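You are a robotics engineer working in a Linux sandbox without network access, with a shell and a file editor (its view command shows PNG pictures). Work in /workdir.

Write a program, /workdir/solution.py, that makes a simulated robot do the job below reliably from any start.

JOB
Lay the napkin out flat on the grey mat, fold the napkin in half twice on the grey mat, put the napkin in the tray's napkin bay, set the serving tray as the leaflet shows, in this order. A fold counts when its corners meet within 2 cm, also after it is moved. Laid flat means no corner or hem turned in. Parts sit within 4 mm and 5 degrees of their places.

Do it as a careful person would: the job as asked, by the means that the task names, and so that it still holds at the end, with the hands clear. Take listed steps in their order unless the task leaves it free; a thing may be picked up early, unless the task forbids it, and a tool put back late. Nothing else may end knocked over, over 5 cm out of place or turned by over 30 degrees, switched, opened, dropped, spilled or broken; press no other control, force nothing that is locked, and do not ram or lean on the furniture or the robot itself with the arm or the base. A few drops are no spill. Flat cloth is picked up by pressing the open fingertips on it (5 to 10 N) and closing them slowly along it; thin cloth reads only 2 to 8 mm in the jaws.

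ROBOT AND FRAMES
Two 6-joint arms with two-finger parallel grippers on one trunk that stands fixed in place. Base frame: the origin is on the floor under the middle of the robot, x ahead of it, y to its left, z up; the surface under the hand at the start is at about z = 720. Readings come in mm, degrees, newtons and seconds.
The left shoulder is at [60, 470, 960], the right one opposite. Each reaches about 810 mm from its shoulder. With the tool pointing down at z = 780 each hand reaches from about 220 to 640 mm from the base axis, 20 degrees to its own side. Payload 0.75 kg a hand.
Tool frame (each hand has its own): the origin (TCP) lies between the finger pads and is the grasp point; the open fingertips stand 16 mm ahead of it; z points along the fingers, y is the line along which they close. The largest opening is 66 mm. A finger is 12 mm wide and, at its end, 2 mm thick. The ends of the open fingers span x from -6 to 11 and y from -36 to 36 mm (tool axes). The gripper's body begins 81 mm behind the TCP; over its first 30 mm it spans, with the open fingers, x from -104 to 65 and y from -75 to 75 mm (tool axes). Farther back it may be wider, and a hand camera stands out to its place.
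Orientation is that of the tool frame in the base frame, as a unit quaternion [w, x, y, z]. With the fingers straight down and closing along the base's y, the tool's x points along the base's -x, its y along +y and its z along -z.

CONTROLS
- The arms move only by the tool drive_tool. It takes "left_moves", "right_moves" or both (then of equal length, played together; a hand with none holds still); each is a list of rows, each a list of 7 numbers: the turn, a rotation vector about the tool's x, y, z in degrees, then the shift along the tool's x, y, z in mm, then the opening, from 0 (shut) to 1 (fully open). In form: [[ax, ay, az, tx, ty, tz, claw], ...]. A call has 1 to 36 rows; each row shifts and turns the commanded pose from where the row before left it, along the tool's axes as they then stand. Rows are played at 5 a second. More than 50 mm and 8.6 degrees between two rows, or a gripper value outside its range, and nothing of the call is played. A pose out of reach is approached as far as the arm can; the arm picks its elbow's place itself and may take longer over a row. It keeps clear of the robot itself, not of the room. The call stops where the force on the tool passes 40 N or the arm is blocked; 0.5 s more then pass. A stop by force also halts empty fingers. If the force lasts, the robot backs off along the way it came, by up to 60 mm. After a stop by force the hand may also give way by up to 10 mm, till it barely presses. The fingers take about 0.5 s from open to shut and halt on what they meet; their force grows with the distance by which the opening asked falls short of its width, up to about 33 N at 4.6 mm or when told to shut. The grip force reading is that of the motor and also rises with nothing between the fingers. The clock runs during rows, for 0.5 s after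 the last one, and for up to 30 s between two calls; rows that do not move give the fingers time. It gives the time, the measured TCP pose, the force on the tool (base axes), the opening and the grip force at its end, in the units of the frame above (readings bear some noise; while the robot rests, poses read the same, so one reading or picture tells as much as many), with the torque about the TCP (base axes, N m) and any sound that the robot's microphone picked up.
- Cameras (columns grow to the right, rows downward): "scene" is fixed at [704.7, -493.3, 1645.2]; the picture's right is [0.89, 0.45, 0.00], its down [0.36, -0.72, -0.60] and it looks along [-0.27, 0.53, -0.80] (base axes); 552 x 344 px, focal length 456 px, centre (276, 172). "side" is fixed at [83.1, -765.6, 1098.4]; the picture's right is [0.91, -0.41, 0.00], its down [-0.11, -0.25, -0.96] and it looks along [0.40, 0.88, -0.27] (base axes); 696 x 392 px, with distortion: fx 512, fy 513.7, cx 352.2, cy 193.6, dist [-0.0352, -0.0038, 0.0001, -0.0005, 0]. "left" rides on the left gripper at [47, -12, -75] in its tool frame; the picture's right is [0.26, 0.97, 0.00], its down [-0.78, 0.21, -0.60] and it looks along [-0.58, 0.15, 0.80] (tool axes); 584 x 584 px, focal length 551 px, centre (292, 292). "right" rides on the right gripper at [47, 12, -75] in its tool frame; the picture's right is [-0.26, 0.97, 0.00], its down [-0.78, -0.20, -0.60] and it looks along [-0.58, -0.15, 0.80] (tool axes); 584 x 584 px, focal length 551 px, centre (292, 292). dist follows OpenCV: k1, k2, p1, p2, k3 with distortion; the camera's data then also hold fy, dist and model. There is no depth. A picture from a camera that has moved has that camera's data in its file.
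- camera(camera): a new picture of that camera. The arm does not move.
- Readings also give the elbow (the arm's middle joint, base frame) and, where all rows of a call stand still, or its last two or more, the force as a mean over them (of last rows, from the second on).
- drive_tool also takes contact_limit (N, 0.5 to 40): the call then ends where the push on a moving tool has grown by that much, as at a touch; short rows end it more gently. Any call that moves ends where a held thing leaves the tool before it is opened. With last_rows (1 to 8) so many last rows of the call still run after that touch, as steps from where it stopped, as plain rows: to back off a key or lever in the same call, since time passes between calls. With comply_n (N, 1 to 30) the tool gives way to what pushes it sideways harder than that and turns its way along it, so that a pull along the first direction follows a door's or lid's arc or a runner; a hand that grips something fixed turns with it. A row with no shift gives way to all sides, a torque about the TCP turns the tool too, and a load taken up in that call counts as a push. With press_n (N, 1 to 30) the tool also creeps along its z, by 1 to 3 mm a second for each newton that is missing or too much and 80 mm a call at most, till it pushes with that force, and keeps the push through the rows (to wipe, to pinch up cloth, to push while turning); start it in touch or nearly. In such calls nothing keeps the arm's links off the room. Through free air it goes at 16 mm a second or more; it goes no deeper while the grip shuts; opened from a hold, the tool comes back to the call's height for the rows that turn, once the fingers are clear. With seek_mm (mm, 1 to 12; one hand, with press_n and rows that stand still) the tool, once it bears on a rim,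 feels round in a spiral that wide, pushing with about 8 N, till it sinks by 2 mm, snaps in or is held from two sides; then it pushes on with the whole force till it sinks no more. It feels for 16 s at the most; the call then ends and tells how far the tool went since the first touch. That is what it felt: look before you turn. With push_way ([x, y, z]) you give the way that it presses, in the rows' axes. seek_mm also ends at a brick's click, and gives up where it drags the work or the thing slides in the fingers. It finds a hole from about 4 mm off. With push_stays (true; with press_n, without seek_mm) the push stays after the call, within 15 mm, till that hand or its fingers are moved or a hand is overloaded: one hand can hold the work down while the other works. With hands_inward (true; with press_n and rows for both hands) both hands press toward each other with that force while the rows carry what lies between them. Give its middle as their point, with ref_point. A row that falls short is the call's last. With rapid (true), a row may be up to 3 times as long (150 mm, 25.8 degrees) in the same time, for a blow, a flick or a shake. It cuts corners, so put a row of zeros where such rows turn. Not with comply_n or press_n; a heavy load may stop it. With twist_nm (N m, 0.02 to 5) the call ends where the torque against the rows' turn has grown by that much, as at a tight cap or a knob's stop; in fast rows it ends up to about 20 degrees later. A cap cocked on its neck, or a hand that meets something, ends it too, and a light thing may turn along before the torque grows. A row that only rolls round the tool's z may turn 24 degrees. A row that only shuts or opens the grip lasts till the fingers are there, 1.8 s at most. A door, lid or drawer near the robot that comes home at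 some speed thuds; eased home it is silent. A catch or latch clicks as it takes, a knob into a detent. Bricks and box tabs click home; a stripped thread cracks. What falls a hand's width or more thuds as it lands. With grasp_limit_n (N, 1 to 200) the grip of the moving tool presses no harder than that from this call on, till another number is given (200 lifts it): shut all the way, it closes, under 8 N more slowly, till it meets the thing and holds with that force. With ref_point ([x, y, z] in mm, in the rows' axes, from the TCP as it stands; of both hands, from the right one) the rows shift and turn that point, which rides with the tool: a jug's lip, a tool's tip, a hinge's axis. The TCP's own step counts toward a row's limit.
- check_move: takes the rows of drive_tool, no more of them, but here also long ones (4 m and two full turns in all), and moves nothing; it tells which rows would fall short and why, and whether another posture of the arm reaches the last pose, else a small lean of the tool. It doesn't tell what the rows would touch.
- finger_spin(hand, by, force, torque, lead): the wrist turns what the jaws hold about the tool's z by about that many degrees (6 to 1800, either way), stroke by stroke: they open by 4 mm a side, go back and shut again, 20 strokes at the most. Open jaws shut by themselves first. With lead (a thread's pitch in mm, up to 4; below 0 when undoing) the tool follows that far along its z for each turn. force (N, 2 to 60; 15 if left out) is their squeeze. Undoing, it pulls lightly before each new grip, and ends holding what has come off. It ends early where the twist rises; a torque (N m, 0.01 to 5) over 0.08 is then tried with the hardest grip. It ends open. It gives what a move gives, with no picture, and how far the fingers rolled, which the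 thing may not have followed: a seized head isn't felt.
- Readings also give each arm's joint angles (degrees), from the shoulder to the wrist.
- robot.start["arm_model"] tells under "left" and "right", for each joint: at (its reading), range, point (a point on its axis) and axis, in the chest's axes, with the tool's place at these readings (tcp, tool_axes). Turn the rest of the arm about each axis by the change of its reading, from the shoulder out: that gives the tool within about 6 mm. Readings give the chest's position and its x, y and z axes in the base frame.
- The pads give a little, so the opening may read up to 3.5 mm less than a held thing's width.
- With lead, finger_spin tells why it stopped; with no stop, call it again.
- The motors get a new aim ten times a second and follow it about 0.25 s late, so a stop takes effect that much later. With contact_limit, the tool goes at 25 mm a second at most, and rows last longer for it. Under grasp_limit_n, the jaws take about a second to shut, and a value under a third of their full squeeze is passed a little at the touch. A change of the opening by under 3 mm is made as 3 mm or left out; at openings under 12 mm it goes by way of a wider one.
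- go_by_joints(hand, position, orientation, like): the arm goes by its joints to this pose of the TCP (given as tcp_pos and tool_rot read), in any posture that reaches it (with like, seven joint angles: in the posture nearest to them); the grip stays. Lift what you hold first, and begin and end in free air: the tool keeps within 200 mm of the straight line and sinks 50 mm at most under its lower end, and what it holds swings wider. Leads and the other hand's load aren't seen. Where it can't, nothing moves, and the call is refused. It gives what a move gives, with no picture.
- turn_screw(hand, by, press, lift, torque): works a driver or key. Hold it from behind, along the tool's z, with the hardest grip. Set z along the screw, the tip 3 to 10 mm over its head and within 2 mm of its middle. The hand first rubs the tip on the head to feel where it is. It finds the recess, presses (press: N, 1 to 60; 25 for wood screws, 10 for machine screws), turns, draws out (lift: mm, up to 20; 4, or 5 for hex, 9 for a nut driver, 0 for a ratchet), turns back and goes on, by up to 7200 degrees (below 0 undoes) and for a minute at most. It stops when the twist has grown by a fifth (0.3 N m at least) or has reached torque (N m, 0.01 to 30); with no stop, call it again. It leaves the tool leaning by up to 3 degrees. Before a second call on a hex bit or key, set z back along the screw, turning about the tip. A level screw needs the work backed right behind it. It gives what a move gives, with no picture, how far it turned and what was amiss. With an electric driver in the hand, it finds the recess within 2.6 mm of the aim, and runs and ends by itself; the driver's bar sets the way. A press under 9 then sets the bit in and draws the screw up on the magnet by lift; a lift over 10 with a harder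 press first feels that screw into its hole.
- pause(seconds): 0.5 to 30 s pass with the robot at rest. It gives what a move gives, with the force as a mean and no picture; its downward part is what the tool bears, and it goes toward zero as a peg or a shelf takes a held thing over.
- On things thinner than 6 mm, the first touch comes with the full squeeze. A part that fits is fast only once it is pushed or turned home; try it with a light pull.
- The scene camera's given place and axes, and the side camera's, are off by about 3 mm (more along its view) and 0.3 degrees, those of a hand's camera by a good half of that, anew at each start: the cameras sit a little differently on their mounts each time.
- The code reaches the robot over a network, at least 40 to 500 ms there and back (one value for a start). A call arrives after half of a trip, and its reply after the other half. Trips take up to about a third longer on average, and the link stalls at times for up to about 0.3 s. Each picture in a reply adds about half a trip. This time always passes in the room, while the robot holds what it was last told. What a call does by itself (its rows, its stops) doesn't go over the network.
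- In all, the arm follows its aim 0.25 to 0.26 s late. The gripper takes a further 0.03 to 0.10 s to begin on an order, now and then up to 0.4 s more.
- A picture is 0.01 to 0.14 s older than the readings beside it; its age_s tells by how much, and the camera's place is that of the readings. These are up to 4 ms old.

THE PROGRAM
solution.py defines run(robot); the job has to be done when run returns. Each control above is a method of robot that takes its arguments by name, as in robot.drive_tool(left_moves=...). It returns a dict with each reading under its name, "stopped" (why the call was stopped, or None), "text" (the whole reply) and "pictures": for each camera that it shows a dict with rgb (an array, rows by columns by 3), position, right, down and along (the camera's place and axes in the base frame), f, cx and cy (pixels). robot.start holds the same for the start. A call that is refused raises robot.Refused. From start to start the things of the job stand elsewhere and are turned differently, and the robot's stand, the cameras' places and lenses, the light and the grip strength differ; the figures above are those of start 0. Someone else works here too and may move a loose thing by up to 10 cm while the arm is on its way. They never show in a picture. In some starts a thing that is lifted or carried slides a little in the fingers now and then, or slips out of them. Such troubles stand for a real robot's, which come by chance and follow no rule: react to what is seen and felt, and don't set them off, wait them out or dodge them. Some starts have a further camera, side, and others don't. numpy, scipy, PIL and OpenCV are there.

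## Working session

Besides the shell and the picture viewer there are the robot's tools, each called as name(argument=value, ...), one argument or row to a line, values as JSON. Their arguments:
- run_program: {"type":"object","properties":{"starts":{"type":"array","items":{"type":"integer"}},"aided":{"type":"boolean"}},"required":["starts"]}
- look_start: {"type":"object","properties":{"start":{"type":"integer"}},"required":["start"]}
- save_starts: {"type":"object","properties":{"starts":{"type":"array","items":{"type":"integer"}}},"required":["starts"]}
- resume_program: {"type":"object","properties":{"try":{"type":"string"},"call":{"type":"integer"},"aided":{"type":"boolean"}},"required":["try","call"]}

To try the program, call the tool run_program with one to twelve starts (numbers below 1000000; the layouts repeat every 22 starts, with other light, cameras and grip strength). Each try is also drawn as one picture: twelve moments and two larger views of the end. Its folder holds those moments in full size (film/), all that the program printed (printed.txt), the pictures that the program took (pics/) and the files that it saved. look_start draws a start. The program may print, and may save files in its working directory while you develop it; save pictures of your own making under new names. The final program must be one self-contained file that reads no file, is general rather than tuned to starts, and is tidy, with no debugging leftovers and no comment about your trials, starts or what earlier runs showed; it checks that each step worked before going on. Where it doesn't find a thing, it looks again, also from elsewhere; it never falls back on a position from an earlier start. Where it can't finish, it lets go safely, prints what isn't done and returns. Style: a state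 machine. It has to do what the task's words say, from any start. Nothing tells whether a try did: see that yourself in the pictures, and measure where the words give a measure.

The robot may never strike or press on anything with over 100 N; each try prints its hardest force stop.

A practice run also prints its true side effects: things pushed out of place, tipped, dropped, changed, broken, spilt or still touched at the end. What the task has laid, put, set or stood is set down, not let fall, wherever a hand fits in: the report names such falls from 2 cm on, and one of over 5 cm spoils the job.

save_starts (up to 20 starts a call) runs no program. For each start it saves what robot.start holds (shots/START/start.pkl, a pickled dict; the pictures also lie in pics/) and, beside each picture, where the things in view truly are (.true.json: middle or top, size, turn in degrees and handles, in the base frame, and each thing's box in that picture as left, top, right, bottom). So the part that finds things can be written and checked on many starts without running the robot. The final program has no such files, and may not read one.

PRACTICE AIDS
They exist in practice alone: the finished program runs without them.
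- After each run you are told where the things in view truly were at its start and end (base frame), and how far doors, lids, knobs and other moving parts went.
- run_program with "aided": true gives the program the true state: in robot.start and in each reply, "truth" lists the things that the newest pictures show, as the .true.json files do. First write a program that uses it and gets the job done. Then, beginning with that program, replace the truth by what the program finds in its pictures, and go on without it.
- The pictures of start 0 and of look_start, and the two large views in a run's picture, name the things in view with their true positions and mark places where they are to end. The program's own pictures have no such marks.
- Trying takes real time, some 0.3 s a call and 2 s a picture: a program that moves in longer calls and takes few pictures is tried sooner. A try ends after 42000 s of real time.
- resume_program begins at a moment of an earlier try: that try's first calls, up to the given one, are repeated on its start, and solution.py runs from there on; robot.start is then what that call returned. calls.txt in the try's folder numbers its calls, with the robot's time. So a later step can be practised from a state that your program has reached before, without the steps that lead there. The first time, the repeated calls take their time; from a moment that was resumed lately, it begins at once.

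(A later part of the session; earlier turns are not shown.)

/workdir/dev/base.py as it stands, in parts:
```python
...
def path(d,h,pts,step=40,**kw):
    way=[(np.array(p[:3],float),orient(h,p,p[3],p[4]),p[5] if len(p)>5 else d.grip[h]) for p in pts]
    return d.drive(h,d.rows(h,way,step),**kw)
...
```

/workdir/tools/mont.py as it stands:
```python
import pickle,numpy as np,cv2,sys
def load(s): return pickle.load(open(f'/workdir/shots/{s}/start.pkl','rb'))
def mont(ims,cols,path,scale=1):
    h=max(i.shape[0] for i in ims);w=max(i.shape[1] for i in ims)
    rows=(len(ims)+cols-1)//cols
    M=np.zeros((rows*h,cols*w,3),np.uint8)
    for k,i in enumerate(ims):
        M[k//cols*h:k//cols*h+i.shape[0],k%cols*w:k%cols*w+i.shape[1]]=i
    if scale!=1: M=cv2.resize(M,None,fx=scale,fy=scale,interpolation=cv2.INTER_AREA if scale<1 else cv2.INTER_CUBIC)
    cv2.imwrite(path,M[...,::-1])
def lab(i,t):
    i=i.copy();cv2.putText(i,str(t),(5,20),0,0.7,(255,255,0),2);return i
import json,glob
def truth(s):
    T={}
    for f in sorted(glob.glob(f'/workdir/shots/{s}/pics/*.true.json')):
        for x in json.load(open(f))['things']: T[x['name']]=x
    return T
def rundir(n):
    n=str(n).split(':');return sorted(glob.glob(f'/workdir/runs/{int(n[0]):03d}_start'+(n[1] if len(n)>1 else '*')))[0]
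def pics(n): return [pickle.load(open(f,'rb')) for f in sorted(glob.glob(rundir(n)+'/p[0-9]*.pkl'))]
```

```bash
cd /workdir; for s in 0 3 10; do echo "#### $s"; cut -c1-260 runs/102_start$s/log.txt; done
```

```text
#### 0
[0] options {'troubles': 2}
[0] == survey t=0 real=0
[24] == lift_napkin t=33.9 real=35
[29]    seen NAP [[267, 235, 727], [263, 62, 727], [325, 111, 797], [442, 194, 727]] open 0.21 top 803.0
[29]    views 2 share 0.2 size [206.1 218.1] yaw -27.1 at [338.3 117.7]
[33] == pass_tip t=58.5 real=62
[40]    hang NAP [[269, 112, 1203], [318, 97, 1146], [305, 149, 1406], [340, 152, 1218]] open 0.09 top 1425.0
[40]    grip [ 316.4  132.3 1398.8] tip [ 314.4   94.3 1151.8] True
[41]    SHORT right hand row 22 (row 22: joint 5 at its end (1 is at the shoulder); short by 4.0 mm and 3.0 degrees)
[42]    SHORT right hand row 1 (row 1: joint 5 at its end (1 is at the shoulder); short by 6.0 mm and 3.0 degrees)
[43]    SHORT right hand row 1 (row 1: joint 5 at its end (1 is at the shoulder); short by 6.0 mm and 3.0 degrees)
[43] !! pass_tip an arm did not get where it was sent
[43] == recover t=78.3 real=116
[46] == pass_tip t=84.8 real=131
[53]    hang NAP [[275, 107, 1198], [322, 95, 1142], [309, 144, 1401], [345, 149, 1213]] open 0.09 top 1421.0
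[53]    grip [ 320.4  127.4 1396.7] tip [ 318.4   89.4 1145.7] True
[54]    SHORT right hand row 22 (row 22: joint 5 at its end (1 is at the shoulder); short by 3.0 mm and 2.0 degrees)
[55]    SHORT right hand row 1 (row 1: joint 5 at its end (1 is at the shoulder); short by 5.0 mm and 5.0 degrees)
[56]    SHORT right hand row 1 (row 1: joint 5 at its end (1 is at the shoulder); short by 6.0 mm and 5.0 degrees)
[56] !! pass_tip an arm did not get where it was sent
[56] == recover t=104.2 real=179
[59] == pass_tip t=110.6 real=195
[66]    hang NAP [[276, 106, 1197], [322, 95, 1141], [309, 144, 1401], [345, 149, 1212]] open 0.09 top 1420.0
[66]    grip [ 320.   127.5 1396. ] tip [ 318.    89.5 1145. ] True
[67]    SHORT right hand row 21 (row 21: joint 5 at its end (1 is at the shoulder); short by 3.0 mm and 3.0 degrees)
[68]    SHORT right hand row 1 (row 1: joint 5 at its end (1 is at the shoulder); short by 6.0 mm and 5.0 degrees)
[69]    SHORT right hand row 1 (row 1: joint 5 at its end (1 is at the shoulder); short by 6.0 mm and 5.0 degrees)
[69] !! pass_tip an arm did not get where it was sent
[69] == end t=129.9 real=260
#### 3
[0] options {'troubles': 2}
[0] == survey t=0 real=0
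[24] == lift_napkin t=33.5 real=35
[29]    seen NAP [[380, 24, 727], [396, -148, 727], [452, -93, 797], [559, 3, 727]] open 0.21 top 803.0
[29]    views 2 share 0.22 size [223.7 213.3] yaw -7.4 at [463.8 -87.3]
[33] == pass_tip t=61.6 real=80
[40]    hang NAP [[275, 209, 1240], [297, 57, 1174], [434, 117, 1276], [311, 173, 1241]] open 0.11 top 1408.0
[40]    grip [ 320.2  126.8 1393. ] tip [ 278.2   52.8 1174. ] True
[41]    SHORT right hand row 21 (row 21: joint 5 at its end (1 is at the shoulder); short by 4.0 mm and 5.0 degrees)
[42]    SHORT right hand row 1 (row 1: joint 5 at its end (1 is at the shoulder); short by 3.0 mm and 2.0 degrees)
[43]    SHORT right hand row 1 (row 1: joint 5 at its end (1 is at the shoulder); short by 4.0 mm and 1.0 degrees)
[43] !! pass_tip an arm did not get where it was sent
[43] == recover t=81.3 real=147
[46] == pass_tip t=87.8 real=167
[53]    hang NAP [[276, 211, 1241], [299, 59, 1175], [436, 120, 1278], [312, 175, 1243]] open 0.12 top 1410.0
[53]    grip [ 320.4  130.2 1397.7] tip [ 274.4   52.2 1174.7] True
[54]    SHORT right hand row 21 (row 21: joint 5 at its end (1 is at the shoulder); short by 4.0 mm and 5.0 degrees)
[55]    SHORT right hand row 1 (row 1: joint 5 at its end (1 is at the shoulder); short by 5.0 mm and 2.0 degrees)
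[56]    SHORT right hand row 1 (row 1: joint 5 at its end (1 is at the shoulder); short by 5.0 mm and 2.0 degrees)
[56] !! pass_tip an arm did not get where it was sent
[56] == recover t=106.8 real=241
[59] == pass_tip t=113.0 real=270
[66]    hang NAP [[276, 210, 1240], [298, 58, 1174], [435, 118, 1277], [311, 175, 1241]] open 0.11 top 1409.0
[66]    grip [ 319.7  129.9 1396.8] tip [ 277.7   51.9 1173.8] True
[67]    SHORT right hand row 21 (row 21: joint 5 at its end (1 is at the shoulder); short by 4.0 mm and 5.0 degrees)
[68]    SHORT right hand row 1 (row 1: joint 5 at its end (1 is at the shoulder); short by 5.0 mm and 2.0 degrees)
[69]    SHORT right hand row 1 (row 1: joint 5 at its end (1 is at the shoulder); short by 4.0 mm and 2.0 degrees)
[69] !! pass_tip an arm did not get where it was sent
[69] == end t=132.1 real=366
#### 10
[0] options {'troubles': 2}
[0] == survey t=0 real=0
[24] == lift_napkin t=31.4 real=34
[29]    seen NAP [[318, 310, 727], [327, 138, 727], [386, 191, 797], [496, 282, 727]] open 0.21 top 803.0
[29]    views 2 share 0.2 size [213.4 205.6] yaw -12.3 at [399.6 198. ]
[33] == pass_tip t=59.2 real=70
[40]    hang NAP [[286, 177, 1206], [324, 80, 1147], [304, 147, 1395], [362, 167, 1246]] open 0.11 top 1424.0
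[40]    grip [ 320.1  130.9 1397.3] tip [ 326.1   80.9 1146.3] True
[46]    closed right [ 325.6   85.9 1140.6] lean 150.9 side 2.2 yaw 66.9 w 0.0 F [ 1.2  2.  -3.8]
[47] !! pass_tip the fingers missed the hanging napkin
[47] == recover t=82.2 real=133
[50] == pass_tip t=88.5 real=152
[57]    hang NAP [[287, 173, 1203], [320, 80, 1142], [305, 143, 1391], [363, 164, 1243]] open 0.11 top 1420.0
[57]    grip [ 320.8  126.1 1395.1] tip [ 322.8   80.1 1140.1] True
[58]    SHORT right hand row 9 (row 9: the arm can't take that pose from this posture; short by 3.0 mm and 1.0 degrees)
[64]    closed right [ 320.8   83.3 1145.9] lean 150.8 side 1.7 yaw 67.3 w 1.7 F [ 2.3  4.3 -2.1]
[65]    SHORT right hand row 10 (row 10: the arm can't take that pose from this posture; short by 17.0 mm and 2.0 degrees)
[68] == take_hem t=118.4 real=259
[75]    hang NAP [[373, -1, 1090], [334, 31, 1426], [271, 33, 1093], [361, 96, 925]] open 0.12 top 1439.0
[75]    grip [ 336.9   33.4 1423.3] tip [358.9  91.4 924.3] True
[75]    section [365.1  92.6 984.3] [-30.   58.8   0. ] grip [337.4 147.  984.3] yaw -63
[81]    closed left [337.8 145.6 984.6] lean 68.1 side -16.2 yaw -62.7 w 1.7 F [-3.6  3.9  0.5]
[81] == lay_double t=134.2 real=309
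[84] hung NAP [[367, 524, 805], [298, 259, 1056], [354, 428, 750], [460, 711, 953]] open 0.2 top 1065.0
[87] == take_neighbour t=150.9 real=387
[89]    seen NAP [[458, 449, 721], [479, 176, 919], [363, 404, 721], [705, 547, 721]] open 0.49 top 928.0
[89]    views 1 share 0.24 size [270.2 184.9] yaw 13.2 at [501.8 393.5]
[89]    corner [359.5 405.  721. ] cut 3 apart 315 held -65 -59
[89] !! take_neighbour no neighbouring corner lies bare
[89] == recover t=153.6 real=401
[92] == take_hem t=159.8 real=425
[99]    hang NAP [[371, -3, 1086], [338, 32, 1422], [271, 41, 1090], [367, 96, 921]] open 0.13 top 1435.0
[99]    grip [ 342.2   33.6 1418.3] tip [368.2  99.6 923.3] True
[99]    section [374.4  97.1 983.3] [-37.8  52.1   0. ] grip [339.6 145.1 983.3] yaw -54
[105]    closed left [338.6 145.1 983.7] lean 69.6 side -5.4 yaw -54.0 w 1.4 F [-3.1  4.3  0.7]
[105] == lay_double t=181.1 real=508
[108] hung NAP [[365, 527, 804], [296, 260, 1053], [349, 432, 750], [459, 717, 958]] open 0.21 top 1063.0
[111] == take_neighbour t=198.0 real=576
[113]    seen NAP [[459, 453, 721], [478, 175, 916], [365, 408, 726], [709, 549, 721]] open 0.49 top 926.0
[113]    views 1 share 0.24 size [264.8 186.4] yaw 13.0 at [500.8 395.6]
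[113]    corner [360.4 409.  721. ] cut 5 apart 315 held -66 -60
[113] !! take_neighbour no neighbouring corner lies bare
[113] == end t=200.4 real=585
```

```bash
cd /workdir; python3 tools/tag.py "['102:10']" "[('near!',0),('at!',0),('near!',1),('at!',1),('near!',2),('at!',2),('hung',0),('down',-1)]" 380 "(250,750,100,700)" 4; ls -t dev | head -30; cat dev/lib2.py | head -150
```

```text
main.py
s1.py
e42.py
e41.py
e40.py
e39.py
e37.py
e38.py
e36.py
lib2.py
e35.py
e34.py
e33.py
e32.py
e31.py
e30.py
e29.py
e28.py
e27.py
e26.py
e25.py
e24.py
e23.py
e22.py
lib1.py
e21.py
e20.py
e18.py
e19.py
e17.py
def posed(L,spot,yaw,pitch_axis=None,pitch=0):
    """fingertips on spot; closing across yaw; pitched about an axis; leaning out as the reach demands"""
    out=np.cross(heading(L.azimuth(spot)),UP)
    for extra in sorted(range(-30,45,2),key=abs):
        R=turn(out*extra)@(turn(pitch_axis*pitch) if pitch else np.eye(3))@turn(0,0,yaw)@FINGERS_DOWN
        p=spot-R[:,2]*TIP
        if L.reaches(p,R,1.5): return p,R
    raise Trouble(f'no pose {spot} {yaw} {pitch}')
def arc(b,q,yaw,yaw2,h,pivot=None,end=12,speed=110,axis=None,pitch=0):
    L=b.left; p,R=L.pose; p=at(p+R[:,2]*TIP,TABLE); q=at(q,TABLE); S=[]
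    for s,z in ((0.06,0.4*h),(0.2,0.8*h),(0.4,h),(0.6,h),(0.8,0.8*h),(0.95,0.35*h+0.6*end),(1,end)):
        if pivot is None: x=p+(q-p)*s+UP*z
        else:
            o=at(pivot,TABLE); r=norm(p-o)+(norm(q-o)-norm(p-o))*s; w=bearing(p-o)+wrap(bearing(q-o)-bearing(p-o))*s
            x=o+heading(w)*np.sqrt(r*r-z*z)+UP*z
        S.append((*posed(L,x,yaw+(yaw2-yaw)*min(1,s*1.2),axis,pitch*min(1,s*1.2)),None))
    b.go(L,*S,speed=speed)
    return S[-1]
def flip(b,a,t,o,ot,ke,kf,ie,jf,qe,qf,h,pitch=0,second=False,opening=36,end=12,want=None):
    """corner a to corner t; closing along ke*e+kf*f; pinch at ie,jf; set at qe,qf"""
    L=b.left; c=corners(); e,f=hems(c,a,ot if second else t,o)
    if second: f=np.cross(UP,e); f*=np.sign(f@(c[t]-c[a]))
    E=unit(at(c[ot]-c[t],0)); F=np.cross(UP,E); F*=-np.sign(F@(c[t]-c[a]))
    p=c[a]+e*ie+f*jf; k=ke*e+kf*f; K=ke*E+kf*F
    rot=wrap(bearing(K)-bearing(k),180)
    yaw=near_yaw(L,p,bearing(k)+90,(L.azimuth(p)+(0 if want is None else want))-rot/2)
    if not pinch2(b,p,yaw,opening): raise Trouble('missed')
    q=c[t]+E*qe+F*qf
    s=arc(b,q,yaw,yaw+rot,h,c[o] if second else None,end=end,axis=np.cross(-UP,F),pitch=pitch)
    pic(b,'scene','set'); c=corners(); tip=L.place+L.pose[1][:,2]*TIP; M=np.array([E,F,UP])
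    print('held: tips',M@(tip-c[t]),'corner',M@(c[a]-c[t]),'w',L.width)
    return M
def result(b,tag,M,pairs,c0=(470,480),h=500):
    overhead(b,c0,tag,h=h,back=40); c=corners()
    print('RESULT',tag,[(M@(c[a]-at(c[t],721))).round().tolist() for a,t in pairs],flush=True)
def peek(b,tag,M,a,o):
    pic(b,'scene',tag); L=b.left; tip=L.place+L.pose[1][:,2]*TIP
    print(f'  [{_D.calls}]',tag,'tips',(M@(tip-o)).round(),'corner',(M@(corners()[a]-o)).round(),'w',L.width,flush=True)
def hook(b,a,t,o,ot,second,h,qf=45,pitch=0,slack=0,jf=20,ie=9,opening=36):
    L=b.left; c=corners(); e=unit(at(c[o]-c[a],0)); f=np.cross(UP,e); f*=np.sign(f@(c[t]-c[a]))
    E=unit(at(c[ot]-c[t],0)); F=np.cross(UP,E); F*=-np.sign(F@(c[t]-c[a]))
    p=c[a]+e*ie+f*jf; rot=wrap(bearing(F)-bearing(f),180); yaw=near_yaw(L,p,bearing(e),L.azimuth(p)-rot/2)
    if not pinch2(b,p,yaw,opening): raise Trouble('missed')
    p=at(L.place+L.pose[1][:,2]*TIP,TABLE); q=at(c[t]+E*ie+F*qf,TABLE); S=[]; axis=np.cross(-UP,F)
    for s,z in ((0.06,0.4*h),(0.2,0.8*h),(0.4,h),(0.6,h),(0.8,0.8*h),(0.95,0.35*h+8),(1,12)):
        x=p+(q-p)*s+UP*z
        if second:
            k=at(c[o],TABLE); r=norm(p-k)+(norm(q-k)-norm(p-k))*s-slack*np.sin(np.pi*s)**0.5; w=bearing(p-k)+wrap(bearing(q-k)-bearing(p-k))*s
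            x=k+heading(w)*np.sqrt(r*r-z*z)+UP*z
        S.append((*posed(L,x,yaw+rot*min(1,s*1.2),axis,pitch*min(1,s*1.2)),None))
    b.go(L,*S,speed=110); pic(b,'scene','set'); c=corners()
    E=unit(at(c[ot]-c[t],0)); F=np.cross(UP,E)*np.sign(np.cross(UP,E)@F)
    return np.array([E,F,UP]),at(c[t],721),yaw+rot
def pinch(b,arm,p,yaw,opening=50,force=8,lean=0,rows=8,level=TABLE,tag='',R=None):
    if R is None: tip,R=arm.standing(at(p,level),yaw)
    else: tip=at(p,level)-R[:,2]*TIP
    b.go(arm,(tip+UP*50,R,opening)); b.go(arm,(tip+UP*10,R,opening),speed=100); b.settle(arm,tip+UP*8,R,tries=1)
    way=[float(v) for v in R.T@-UP]; P=dict(press_n=force,push_way=way)
    b.grip(arm,opening,4,**P); T=[]
    for k in range(3):
        y=arm.pose[1][:,1]; tilt=np.degrees(np.arcsin(y[2])); T.append(round(tilt,2))
        if abs(tilt)<0.25: break
        fix=turn(unit(np.cross(UP,y))*tilt*1.5)
        b.drive({arm:[(arm.command[0],fix@arm.command[1],opening)]*3},**P)
    y=arm.pose[1][:,1]; T.append(round(np.degrees(np.arcsin(y[2])),2)); c=corners()
    b.grip(arm,0,rows,**P); y=arm.pose[1][:,1]; print('tilts',[float(t) for t in T],round(np.degrees(np.arcsin(y[2])),2),'w',arm.width,'off',(arm.place+arm.pose[1][:,2]*TIP-at(p,level)).round())
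def watcher(b,target=(450,520,740)):
    R=b.right; s=next(filter(None,(R.sighting(np.array([x,y,z]),np.array(target,float)) for y in range(160,-100,-20) for x,z in ((380,1040),(300,1040)))))
    b.go(R,s)
def corner_over(b,a,t,o,ot,h,qe=18,qf=18,pitch=35,slack=None,watch=False,depth=26,opening=36):
    L=b.left; c=corners(); e=unit(at(c[o]-c[a],0)); f=np.cross(UP,e); f*=np.sign(f@(c[t]-c[a]))
    E=unit(at(c[ot]-c[t],0)); F=np.cross(UP,E); F*=-np.sign(F@(c[t]-c[a]))
    p=c[a]+unit(e+f)*depth; rot=wrap(bearing(E-F)-bearing(e-f),180) if slack is None else wrap(bearing(E+F)-bearing(-e-f)); yaw=near_yaw(L,p,bearing(e+f),L.azimuth(p)-rot/2)
    if slack is None: rot=wrap(bearing(E+F)-bearing(-e-f))
    if not pinch2(b,p,yaw,opening): raise Trouble('missed')
    p=at(L.place+L.pose[1][:,2]*TIP,TABLE); q=at(c[t]+E*qe+F*qf,TABLE); S=[]; axis=np.cross(-UP,F if slack is None else unit(E+F))
    for s,z in ((0.06,0.4*h),(0.2,0.8*h),(0.4,h),(0.6,h),(0.8,0.8*h),(0.95,0.35*h+8),(1,14)):
        x=p+(q-p)*s+UP*z
        if slack is not None:
            k=at(c[o],TABLE); r=norm(p-k)+(norm(q-k)-norm(p-k))*s-slack*np.sin(np.pi*s)**0.5; w=bearing(p-k)+wrap(bearing(q-k)-bearing(p-k))*s
            x=k+heading(w)*np.sqrt(r*r-z*z)+UP*z
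        S.append((*posed(L,x,yaw+rot*min(1,s*1.2),axis,pitch*min(1,s*1.2)),None))
    if watch:
        for part in (S[:2],S[2:3],S[3:4],S[4:5],S[5:]): b.go(L,*part,speed=110); pic(b,b.right,'w!')
    else: b.go(L,*S,speed=110)
    M=np.array([E,F,UP]); peek(b,'held',M,a,at(c[t],721)); return M
def tool(z,y):
    z=unit(z); y=unit(y-z*(y@z)); return np.array([np.cross(y,z),y,z]).T
def right_at(b,p,d,roll=0,lean=75):
    """R pointing along d as far as reach allows; roll 0: closing level, camera below"""
    R=b.right; az=R.azimuth(p); best=None
    for dl in sorted(range(-30,21,3),key=abs):
        for share in (1,0.8,0.6,0.4,0.2,0):
            w=az+wrap(d-az)*share; A=turn(0,0,w)@turn(0,-(lean+dl),0)@FINGERS_DOWN@turn(0,0,roll)
            cost=abs(dl)+abs(wrap(d-w))
            if R.reaches(p,A) and (best is None or cost<best[0]): best=(cost,A)
    if best is None: raise Trouble(f'R cannot reach {p}')
    return np.array(p,float),best[1]
def r_edge(b,x,radius): return np.array([x,b.right.shoulder[1]+np.sqrt(radius**2-(x-b.right.shoulder[0])**2),0])
def tips(arm): p,R=arm.pose; return p+R[:,2]*TIP
def press_at(b,arm,p,R,opening,force=8,within=2.5):
    spot=at(p,TABLE); tip=spot-R[:,2]*TIP; way=[float(v) for v in R.T@-UP]; P=dict(press_n=force,push_way=way)
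    b.go(arm,(tip+UP*50,R,opening),(tip+UP*12,R,opening),speed=150); miss=heading(arm.azimuth(spot))*2.5; twist=np.zeros(3); log=[]
    for k in range(4):
        b.settle(arm,tip+UP*7-miss,turn(twist)@R,tries=2,within=1.0); before=tips(arm)-spot
        b.grip(arm,opening,4,**P); off=at(tips(arm)-spot,0); y=arm.pose[1][:,1]; tilt=np.degrees(np.arcsin(y[2]))
        log.append((before.round(1).tolist(),off[:2].round(1).tolist(),round(float(tilt),2)))
        if k==3 or abs(off@y)<within and norm(off)<5 and abs(tilt)<0.4: break
        miss=off-at(before,0); twist=twist+unit(np.cross(UP,y))*tilt
        b.shift(arm,UP*14,rows=2)
    print('press',log); return P
def pinch3(b,arm,p,R,opening=36,force=8,within=2.5):
    P=press_at(b,arm,p,R,opening,force,within); b.grip(arm,0,8,**P); print('  w',arm.width,'off',(tips(arm)-at(p,TABLE)).round(1))
def flat_corners():
    c=corners().astype(float)
    for k in range(4):
        if c[k,2]>730: c[k]=c[(k+1)%4]+c[(k+3)%4]-c[(k+2)%4]
    return c
def pinch4(b,arm,p,R,opening=36,force=8,rows=8):
    spot=at(p,TABLE); tip=spot-R[:,2]*TIP; way=[float(v) for v in R.T@-UP]; P=dict(press_n=force,push_way=way)
    b.go(arm,(tip+UP*50,R,opening),(tip+UP*12,R,opening),speed=150); b.settle(arm,tip+UP*7,R,tries=2,within=1.0); o0=tips(arm)-spot
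    b.grip(arm,opening,4,**P); o1=tips(arm)-spot; t1=np.degrees(np.arcsin(arm.pose[1][2,1]))
    b.grip(arm,0,rows,**P); print('pinch',o0,o1,round(t1,2),tips(arm)-spot,round(np.degrees(np.arcsin(arm.pose[1][2,1])),2),'w',arm.width,flush=True)
def pinch5(b,arm,p,R,opening,f=9):
    s=b.pinch(arm,at(p,721),R,opening,f); print('pinch5 touch',s-at(p,720),'end',arm.tips-at(p,720),'tilt',round(np.degrees(np.arcsin(arm.pose[1][2,1])),2),'w',arm.width,'F',arm.force,flush=True)
def to_right(b,H,p,low=765,below=20):
    L,R=b.arms; A=turn(0,0,-90)@turn(0,-35,0)@FINGERS_DOWN; g=H-UP*22; gp,gR=right_at(b,g,90,lean=72); z=gR[:,2]
    A0=L.pose[1]; o=A0[:,2]*TIP; B=turn(0,0,-90)@turn(0,-15,0)@FINGERS_DOWN
    way=[(at(p,745)-o,A0,None),(at(H+[0,170,0],low)-o,B,None),(at(H,low)-o,B,None)]
    b.go_both(way+[(H-A[:,2]*TIP,A,None)],[(g-z*150,gR,66),(g-z*130,gR,66),(g-z*110,gR,66),(g-z*90,gR,66)],speed=110)
    b.settle(L,H-A[:,2]*TIP,tries=1); g=tips(L)-UP*below; pic(b,'scene','a'); pic(b,R,'near!')
    b.go(R,(g-z*8,gR,66),speed=100); b.settle(R,g-z*3,tries=1); b.grip(R,0,2); show(R,'taken')
    b.grip(L,40,2); b.go(L,(L.place+UP*60+[0,40,0],None,66))
def to_right(b,H,p,low=756,below=17,lean=50):
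    L,R=b.arms; A=turn(0,0,-90)@turn(0,-30,0)@FINGERS_DOWN; g=H-UP*below; gp,gR=right_at(b,g,90,lean=lean); z=gR[:,2]; print('R stance',R.stance(gp,gR))
    A0=L.pose[1]; o=A0[:,2]*TIP; B=turn(0,0,-90)@turn(0,-15,0)@FINGERS_DOWN; back=-unit(at(z,0))
    way=[(at(p,740)-o,A0,None),(at((H+p)/2,low)-o,B,None)]
    b.go_both(way+[(H-A[:,2]*TIP,A,None)],[(g+back*130+UP*100,gR,50),(g+back*100+UP*50,gR,50),(g+back*60+UP*20,gR,50)],speed=110)
    b.settle(L,H-A[:,2]*TIP,tries=1); g=tips(L)-UP*below; pic(b,'scene','a'); pic(b,R,'near!')
    b.go(R,(g+back*25+UP*4,gR,50),(g+back*8+UP*4,gR,50),speed=100); b.settle(R,g-z*5,tries=2); pic(b,R,'at!'); b.grip(R,0,2); show(R,'taken')
    b.grip(L,40,2); b.go(L,(L.place+UP*60+[0,40,0],None,66))
def slide2(b,arm,p,q,yaw,yaw2=None,opening=66,f=7,step=20):
    yaw2=yaw if yaw2 is None else yaw2; p=at(p,721); q=at(q,721)
    s=b.touch(arm,p,arm.standing(p,yaw)[1],opening,within=6); n=int(max(norm(q-p)/step,abs(yaw2-yaw)/4))+2
    A0=arm.standing(p,yaw)[1]; A1=arm.standing(q,yaw2)[1]; t0,t1=[np.degrees(np.arcsin(A[2,0])) for A in (A0,A1)]; P=[]
    for t in ease(np.linspace(0,1,n+1)[1:]):
        P.append((s+(q-p)*t,turn(turn_vector(A1@A0.T)*t)@A0,opening))
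    b.bear(arm,P,f); show(arm,'slid'); b.go(arm,(arm.place+UP*50,None,None))
```

View /workdir/view/m.png

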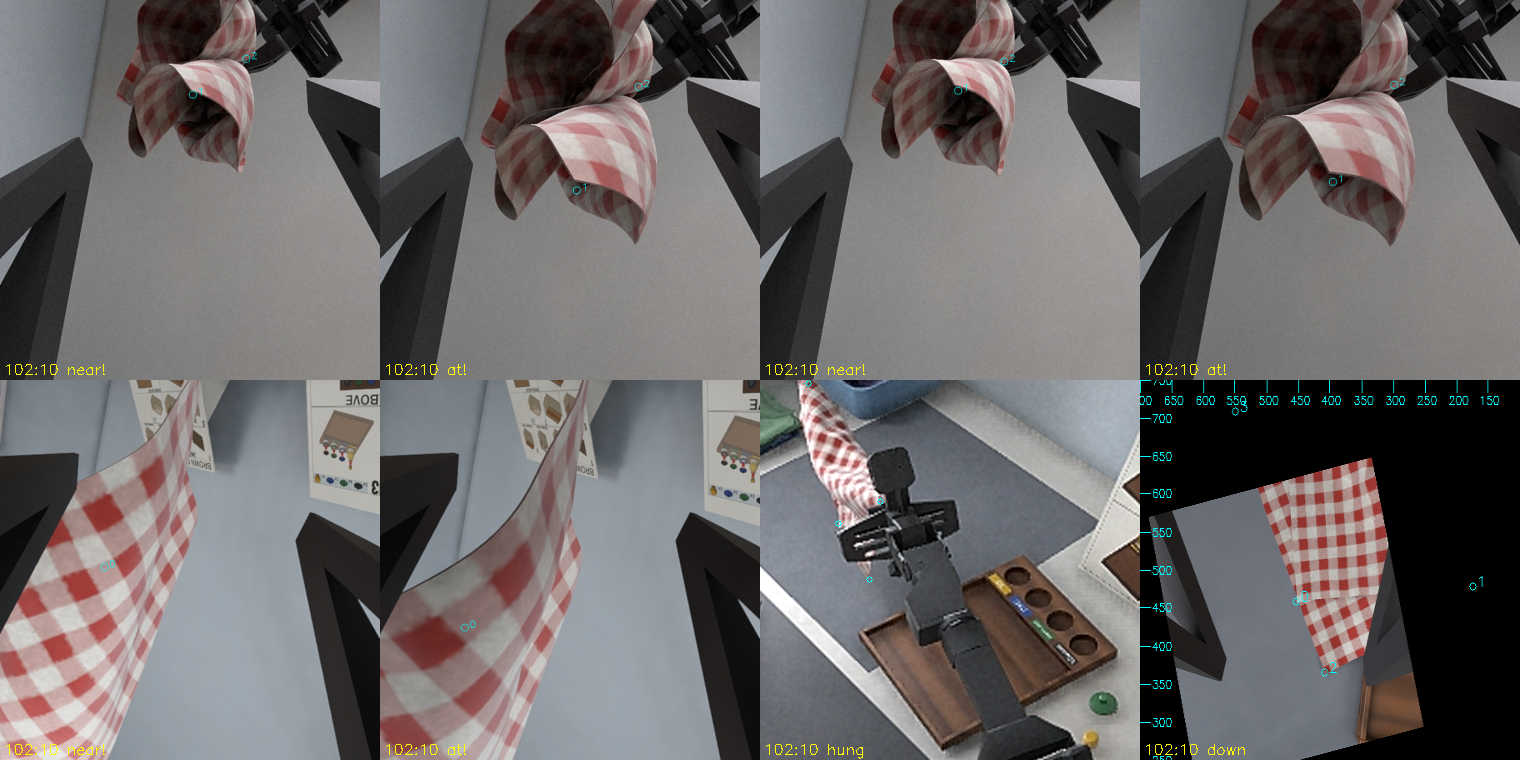

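```bash
cd /workdir; python3 - <<'E'
import sys;sys.path.insert(0,'tools')
from geo import *
m=load(0)['arm_model']; print(m['right']['range'], m['left']['range'])
for s in (0,3,10):
    P=pics(f'102:{s}'); print(s,P[-1]['cal'])
E
awk '/^--- 4[1-3] /,/^--- 44/' runs/102_start0/text.txt | grep -i -e '^---' -e 'right.*joint' -e 'reach' -e 'right.*tcp' | head -20;  awk '/^--- 58 /,/^--- 67/' runs/102_start10/text.txt | grep -i -e '^---' -e 'right.*joint' -e 'reach' | head -40
```

```text
[[-175.0, 175.0], [-104.0, 70.0], [0.0, 0.0], [2.0, 178.0], [-175.0, 175.0], [-105.0, 126.0], [-175.0, 175.0]] [[-175.0, 175.0], [-104.0, 70.0], [0.0, 0.0], [2.0, 178.0], [-175.0, 175.0], [-105.0, 126.0], [-175.0, 175.0]]
0 {'left': (array([ 0.47, -0.41,  0.19,  0.16, -0.61, -0.6 ]), array([-0.03, -0.1 , -0.05, -0.48,  0.46, -3.59])), 'right': (array([ 0.45,  0.  , -0.33, -2.84,  2.17,  1.96]), array([ 0.16, -0.05, -0.03, -0.02,  0.92,  0.25]))}
3 {'left': (array([-0.12, -0.26,  0.46,  0.43, -0.05, -0.38]), array([ 0.18, -0.19, -0.06, -0.81, -0.73, -0.79])), 'right': (array([-0.05, -0.01, -0.02,  0.07,  0.76, -4.1 ]), array([ 0.15,  0.  , -0.01, -0.2 , -0.97,  2.38]))}
10 {'left': (array([-0.22,  0.33, -0.32,  0.46,  0.37, -1.85]), array([-0.08, -0.03, -0.01, -1.1 ,  0.45, -0.44])), 'right': (array([-0.92, -0.1 ,  0.42,  2.7 , -0.49, -1.18]), array([-0.16,  0.11,  0.08, -1.19, -0.03, -3.21]))}
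--- 41 drive_tool [('right_moves', 22)]
right_tcp_pos: [312.5, 56.2, 1091.9]
right_joint angles: [65.4, 49.9, 0.0, 80.7, 3.0, -104.4, -3.1]
right hand out of reach, approached as far as the arm can: row 22 (row 22: joint 5 at its end (1 is at the shoulder); short by 4.0 mm and 3.0 degrees)
right joints allow a turn about the tool's z of: [170.0, -170.0]
--- 42 drive_tool [('right_moves', 1)]
right_tcp_pos: [312.8, 56.6, 1091.8]
right_joint angles: [65.4, 50.0, 0.0, 80.4, 3.0, -104.4, -3.0]
right hand out of reach, approached as far as the arm can: row 1 (row 1: joint 5 at its end (1 is at the shoulder); short by 6.0 mm and 3.0 degrees)
right joints allow a turn about the tool's z of: [170.0, -170.0]
--- 43 drive_tool [('right_moves', 1)]
right_tcp_pos: [313.4, 57.2, 1091.6]
right_joint angles: [65.4, 50.6, 0.0, 79.4, 3.1, -104.6, -3.0]
right hand out of reach, approached as far as the arm can: row 1 (row 1: joint 5 at its end (1 is at the shoulder); short by 6.0 mm and 3.0 degrees)
right joints allow a turn about the tool's z of: [170.0, -170.0]
--- 44 drive_tool [('right_moves', 2)]
--- 58 drive_tool [('right_moves', 22)]
right_joint angles: [56.2, -0.4, 0.0, 110.2, 14.6, 2.8, -36.6]
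right hand out of reach, approached as far as the arm can: row 9 (row 9: the arm can't take that pose from this posture; short by 3.0 mm and 1.0 degrees)
right joints allow a turn about the tool's z of: [230.0, -170.0]
--- 59 drive_tool [('right_moves', 15)]
right_joint angles: [65.4, 50.1, 0.0, 82.9, -3.0, -104.4, -0.3]
right joints allow a turn about the tool's z of: [170.0, -170.0]
--- 60 camera [('camera', 'right')]
--- 61 drive_tool [('right_moves', 5)]
right_joint angles: [65.5, 48.6, 0.0, 74.8, -3.0, -93.2, -0.1]
right joints allow a turn about the tool's z of: [170.0, -170.0]
--- 62 drive_tool [('right_moves', 1)]
right_joint angles: [65.6, 46.0, 0.0, 74.7, -3.0, -91.2, -0.1]
right joints allow a turn about the tool's z of: [170.0, -170.0]
--- 63 camera [('camera', 'right')]
--- 64 drive_tool [('right_moves', 2)]
right_joint angles: [65.6, 46.0, 0.0, 74.7, -3.0, -91.2, -0.1]
right joints allow a turn about the tool's z of: [170.0, -170.0]
--- 65 drive_tool [('left_moves', 14), ('right_moves', 14)]
right_joint angles: [64.3, 8.5, 0.0, 76.9, 20.3, -1.8, -22.9]
right hand out of reach, approached as far as the arm can: row 10 (row 10: the arm can't take that pose from this posture; short by 17.0 mm and 2.0 degrees)
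right joints allow a turn about the tool's z of: [240.0, -170.0]
--- 66 drive_tool [('left_moves', 6), ('right_moves', 6)]
right_joint angles: [62.2, 16.5, 0.0, 34.3, -2.9, 38.6, 1.7]
right joints allow a turn about the tool's z of: [170.0, -170.0]
--- 67 drive_tool [('left_moves', 1)]
```

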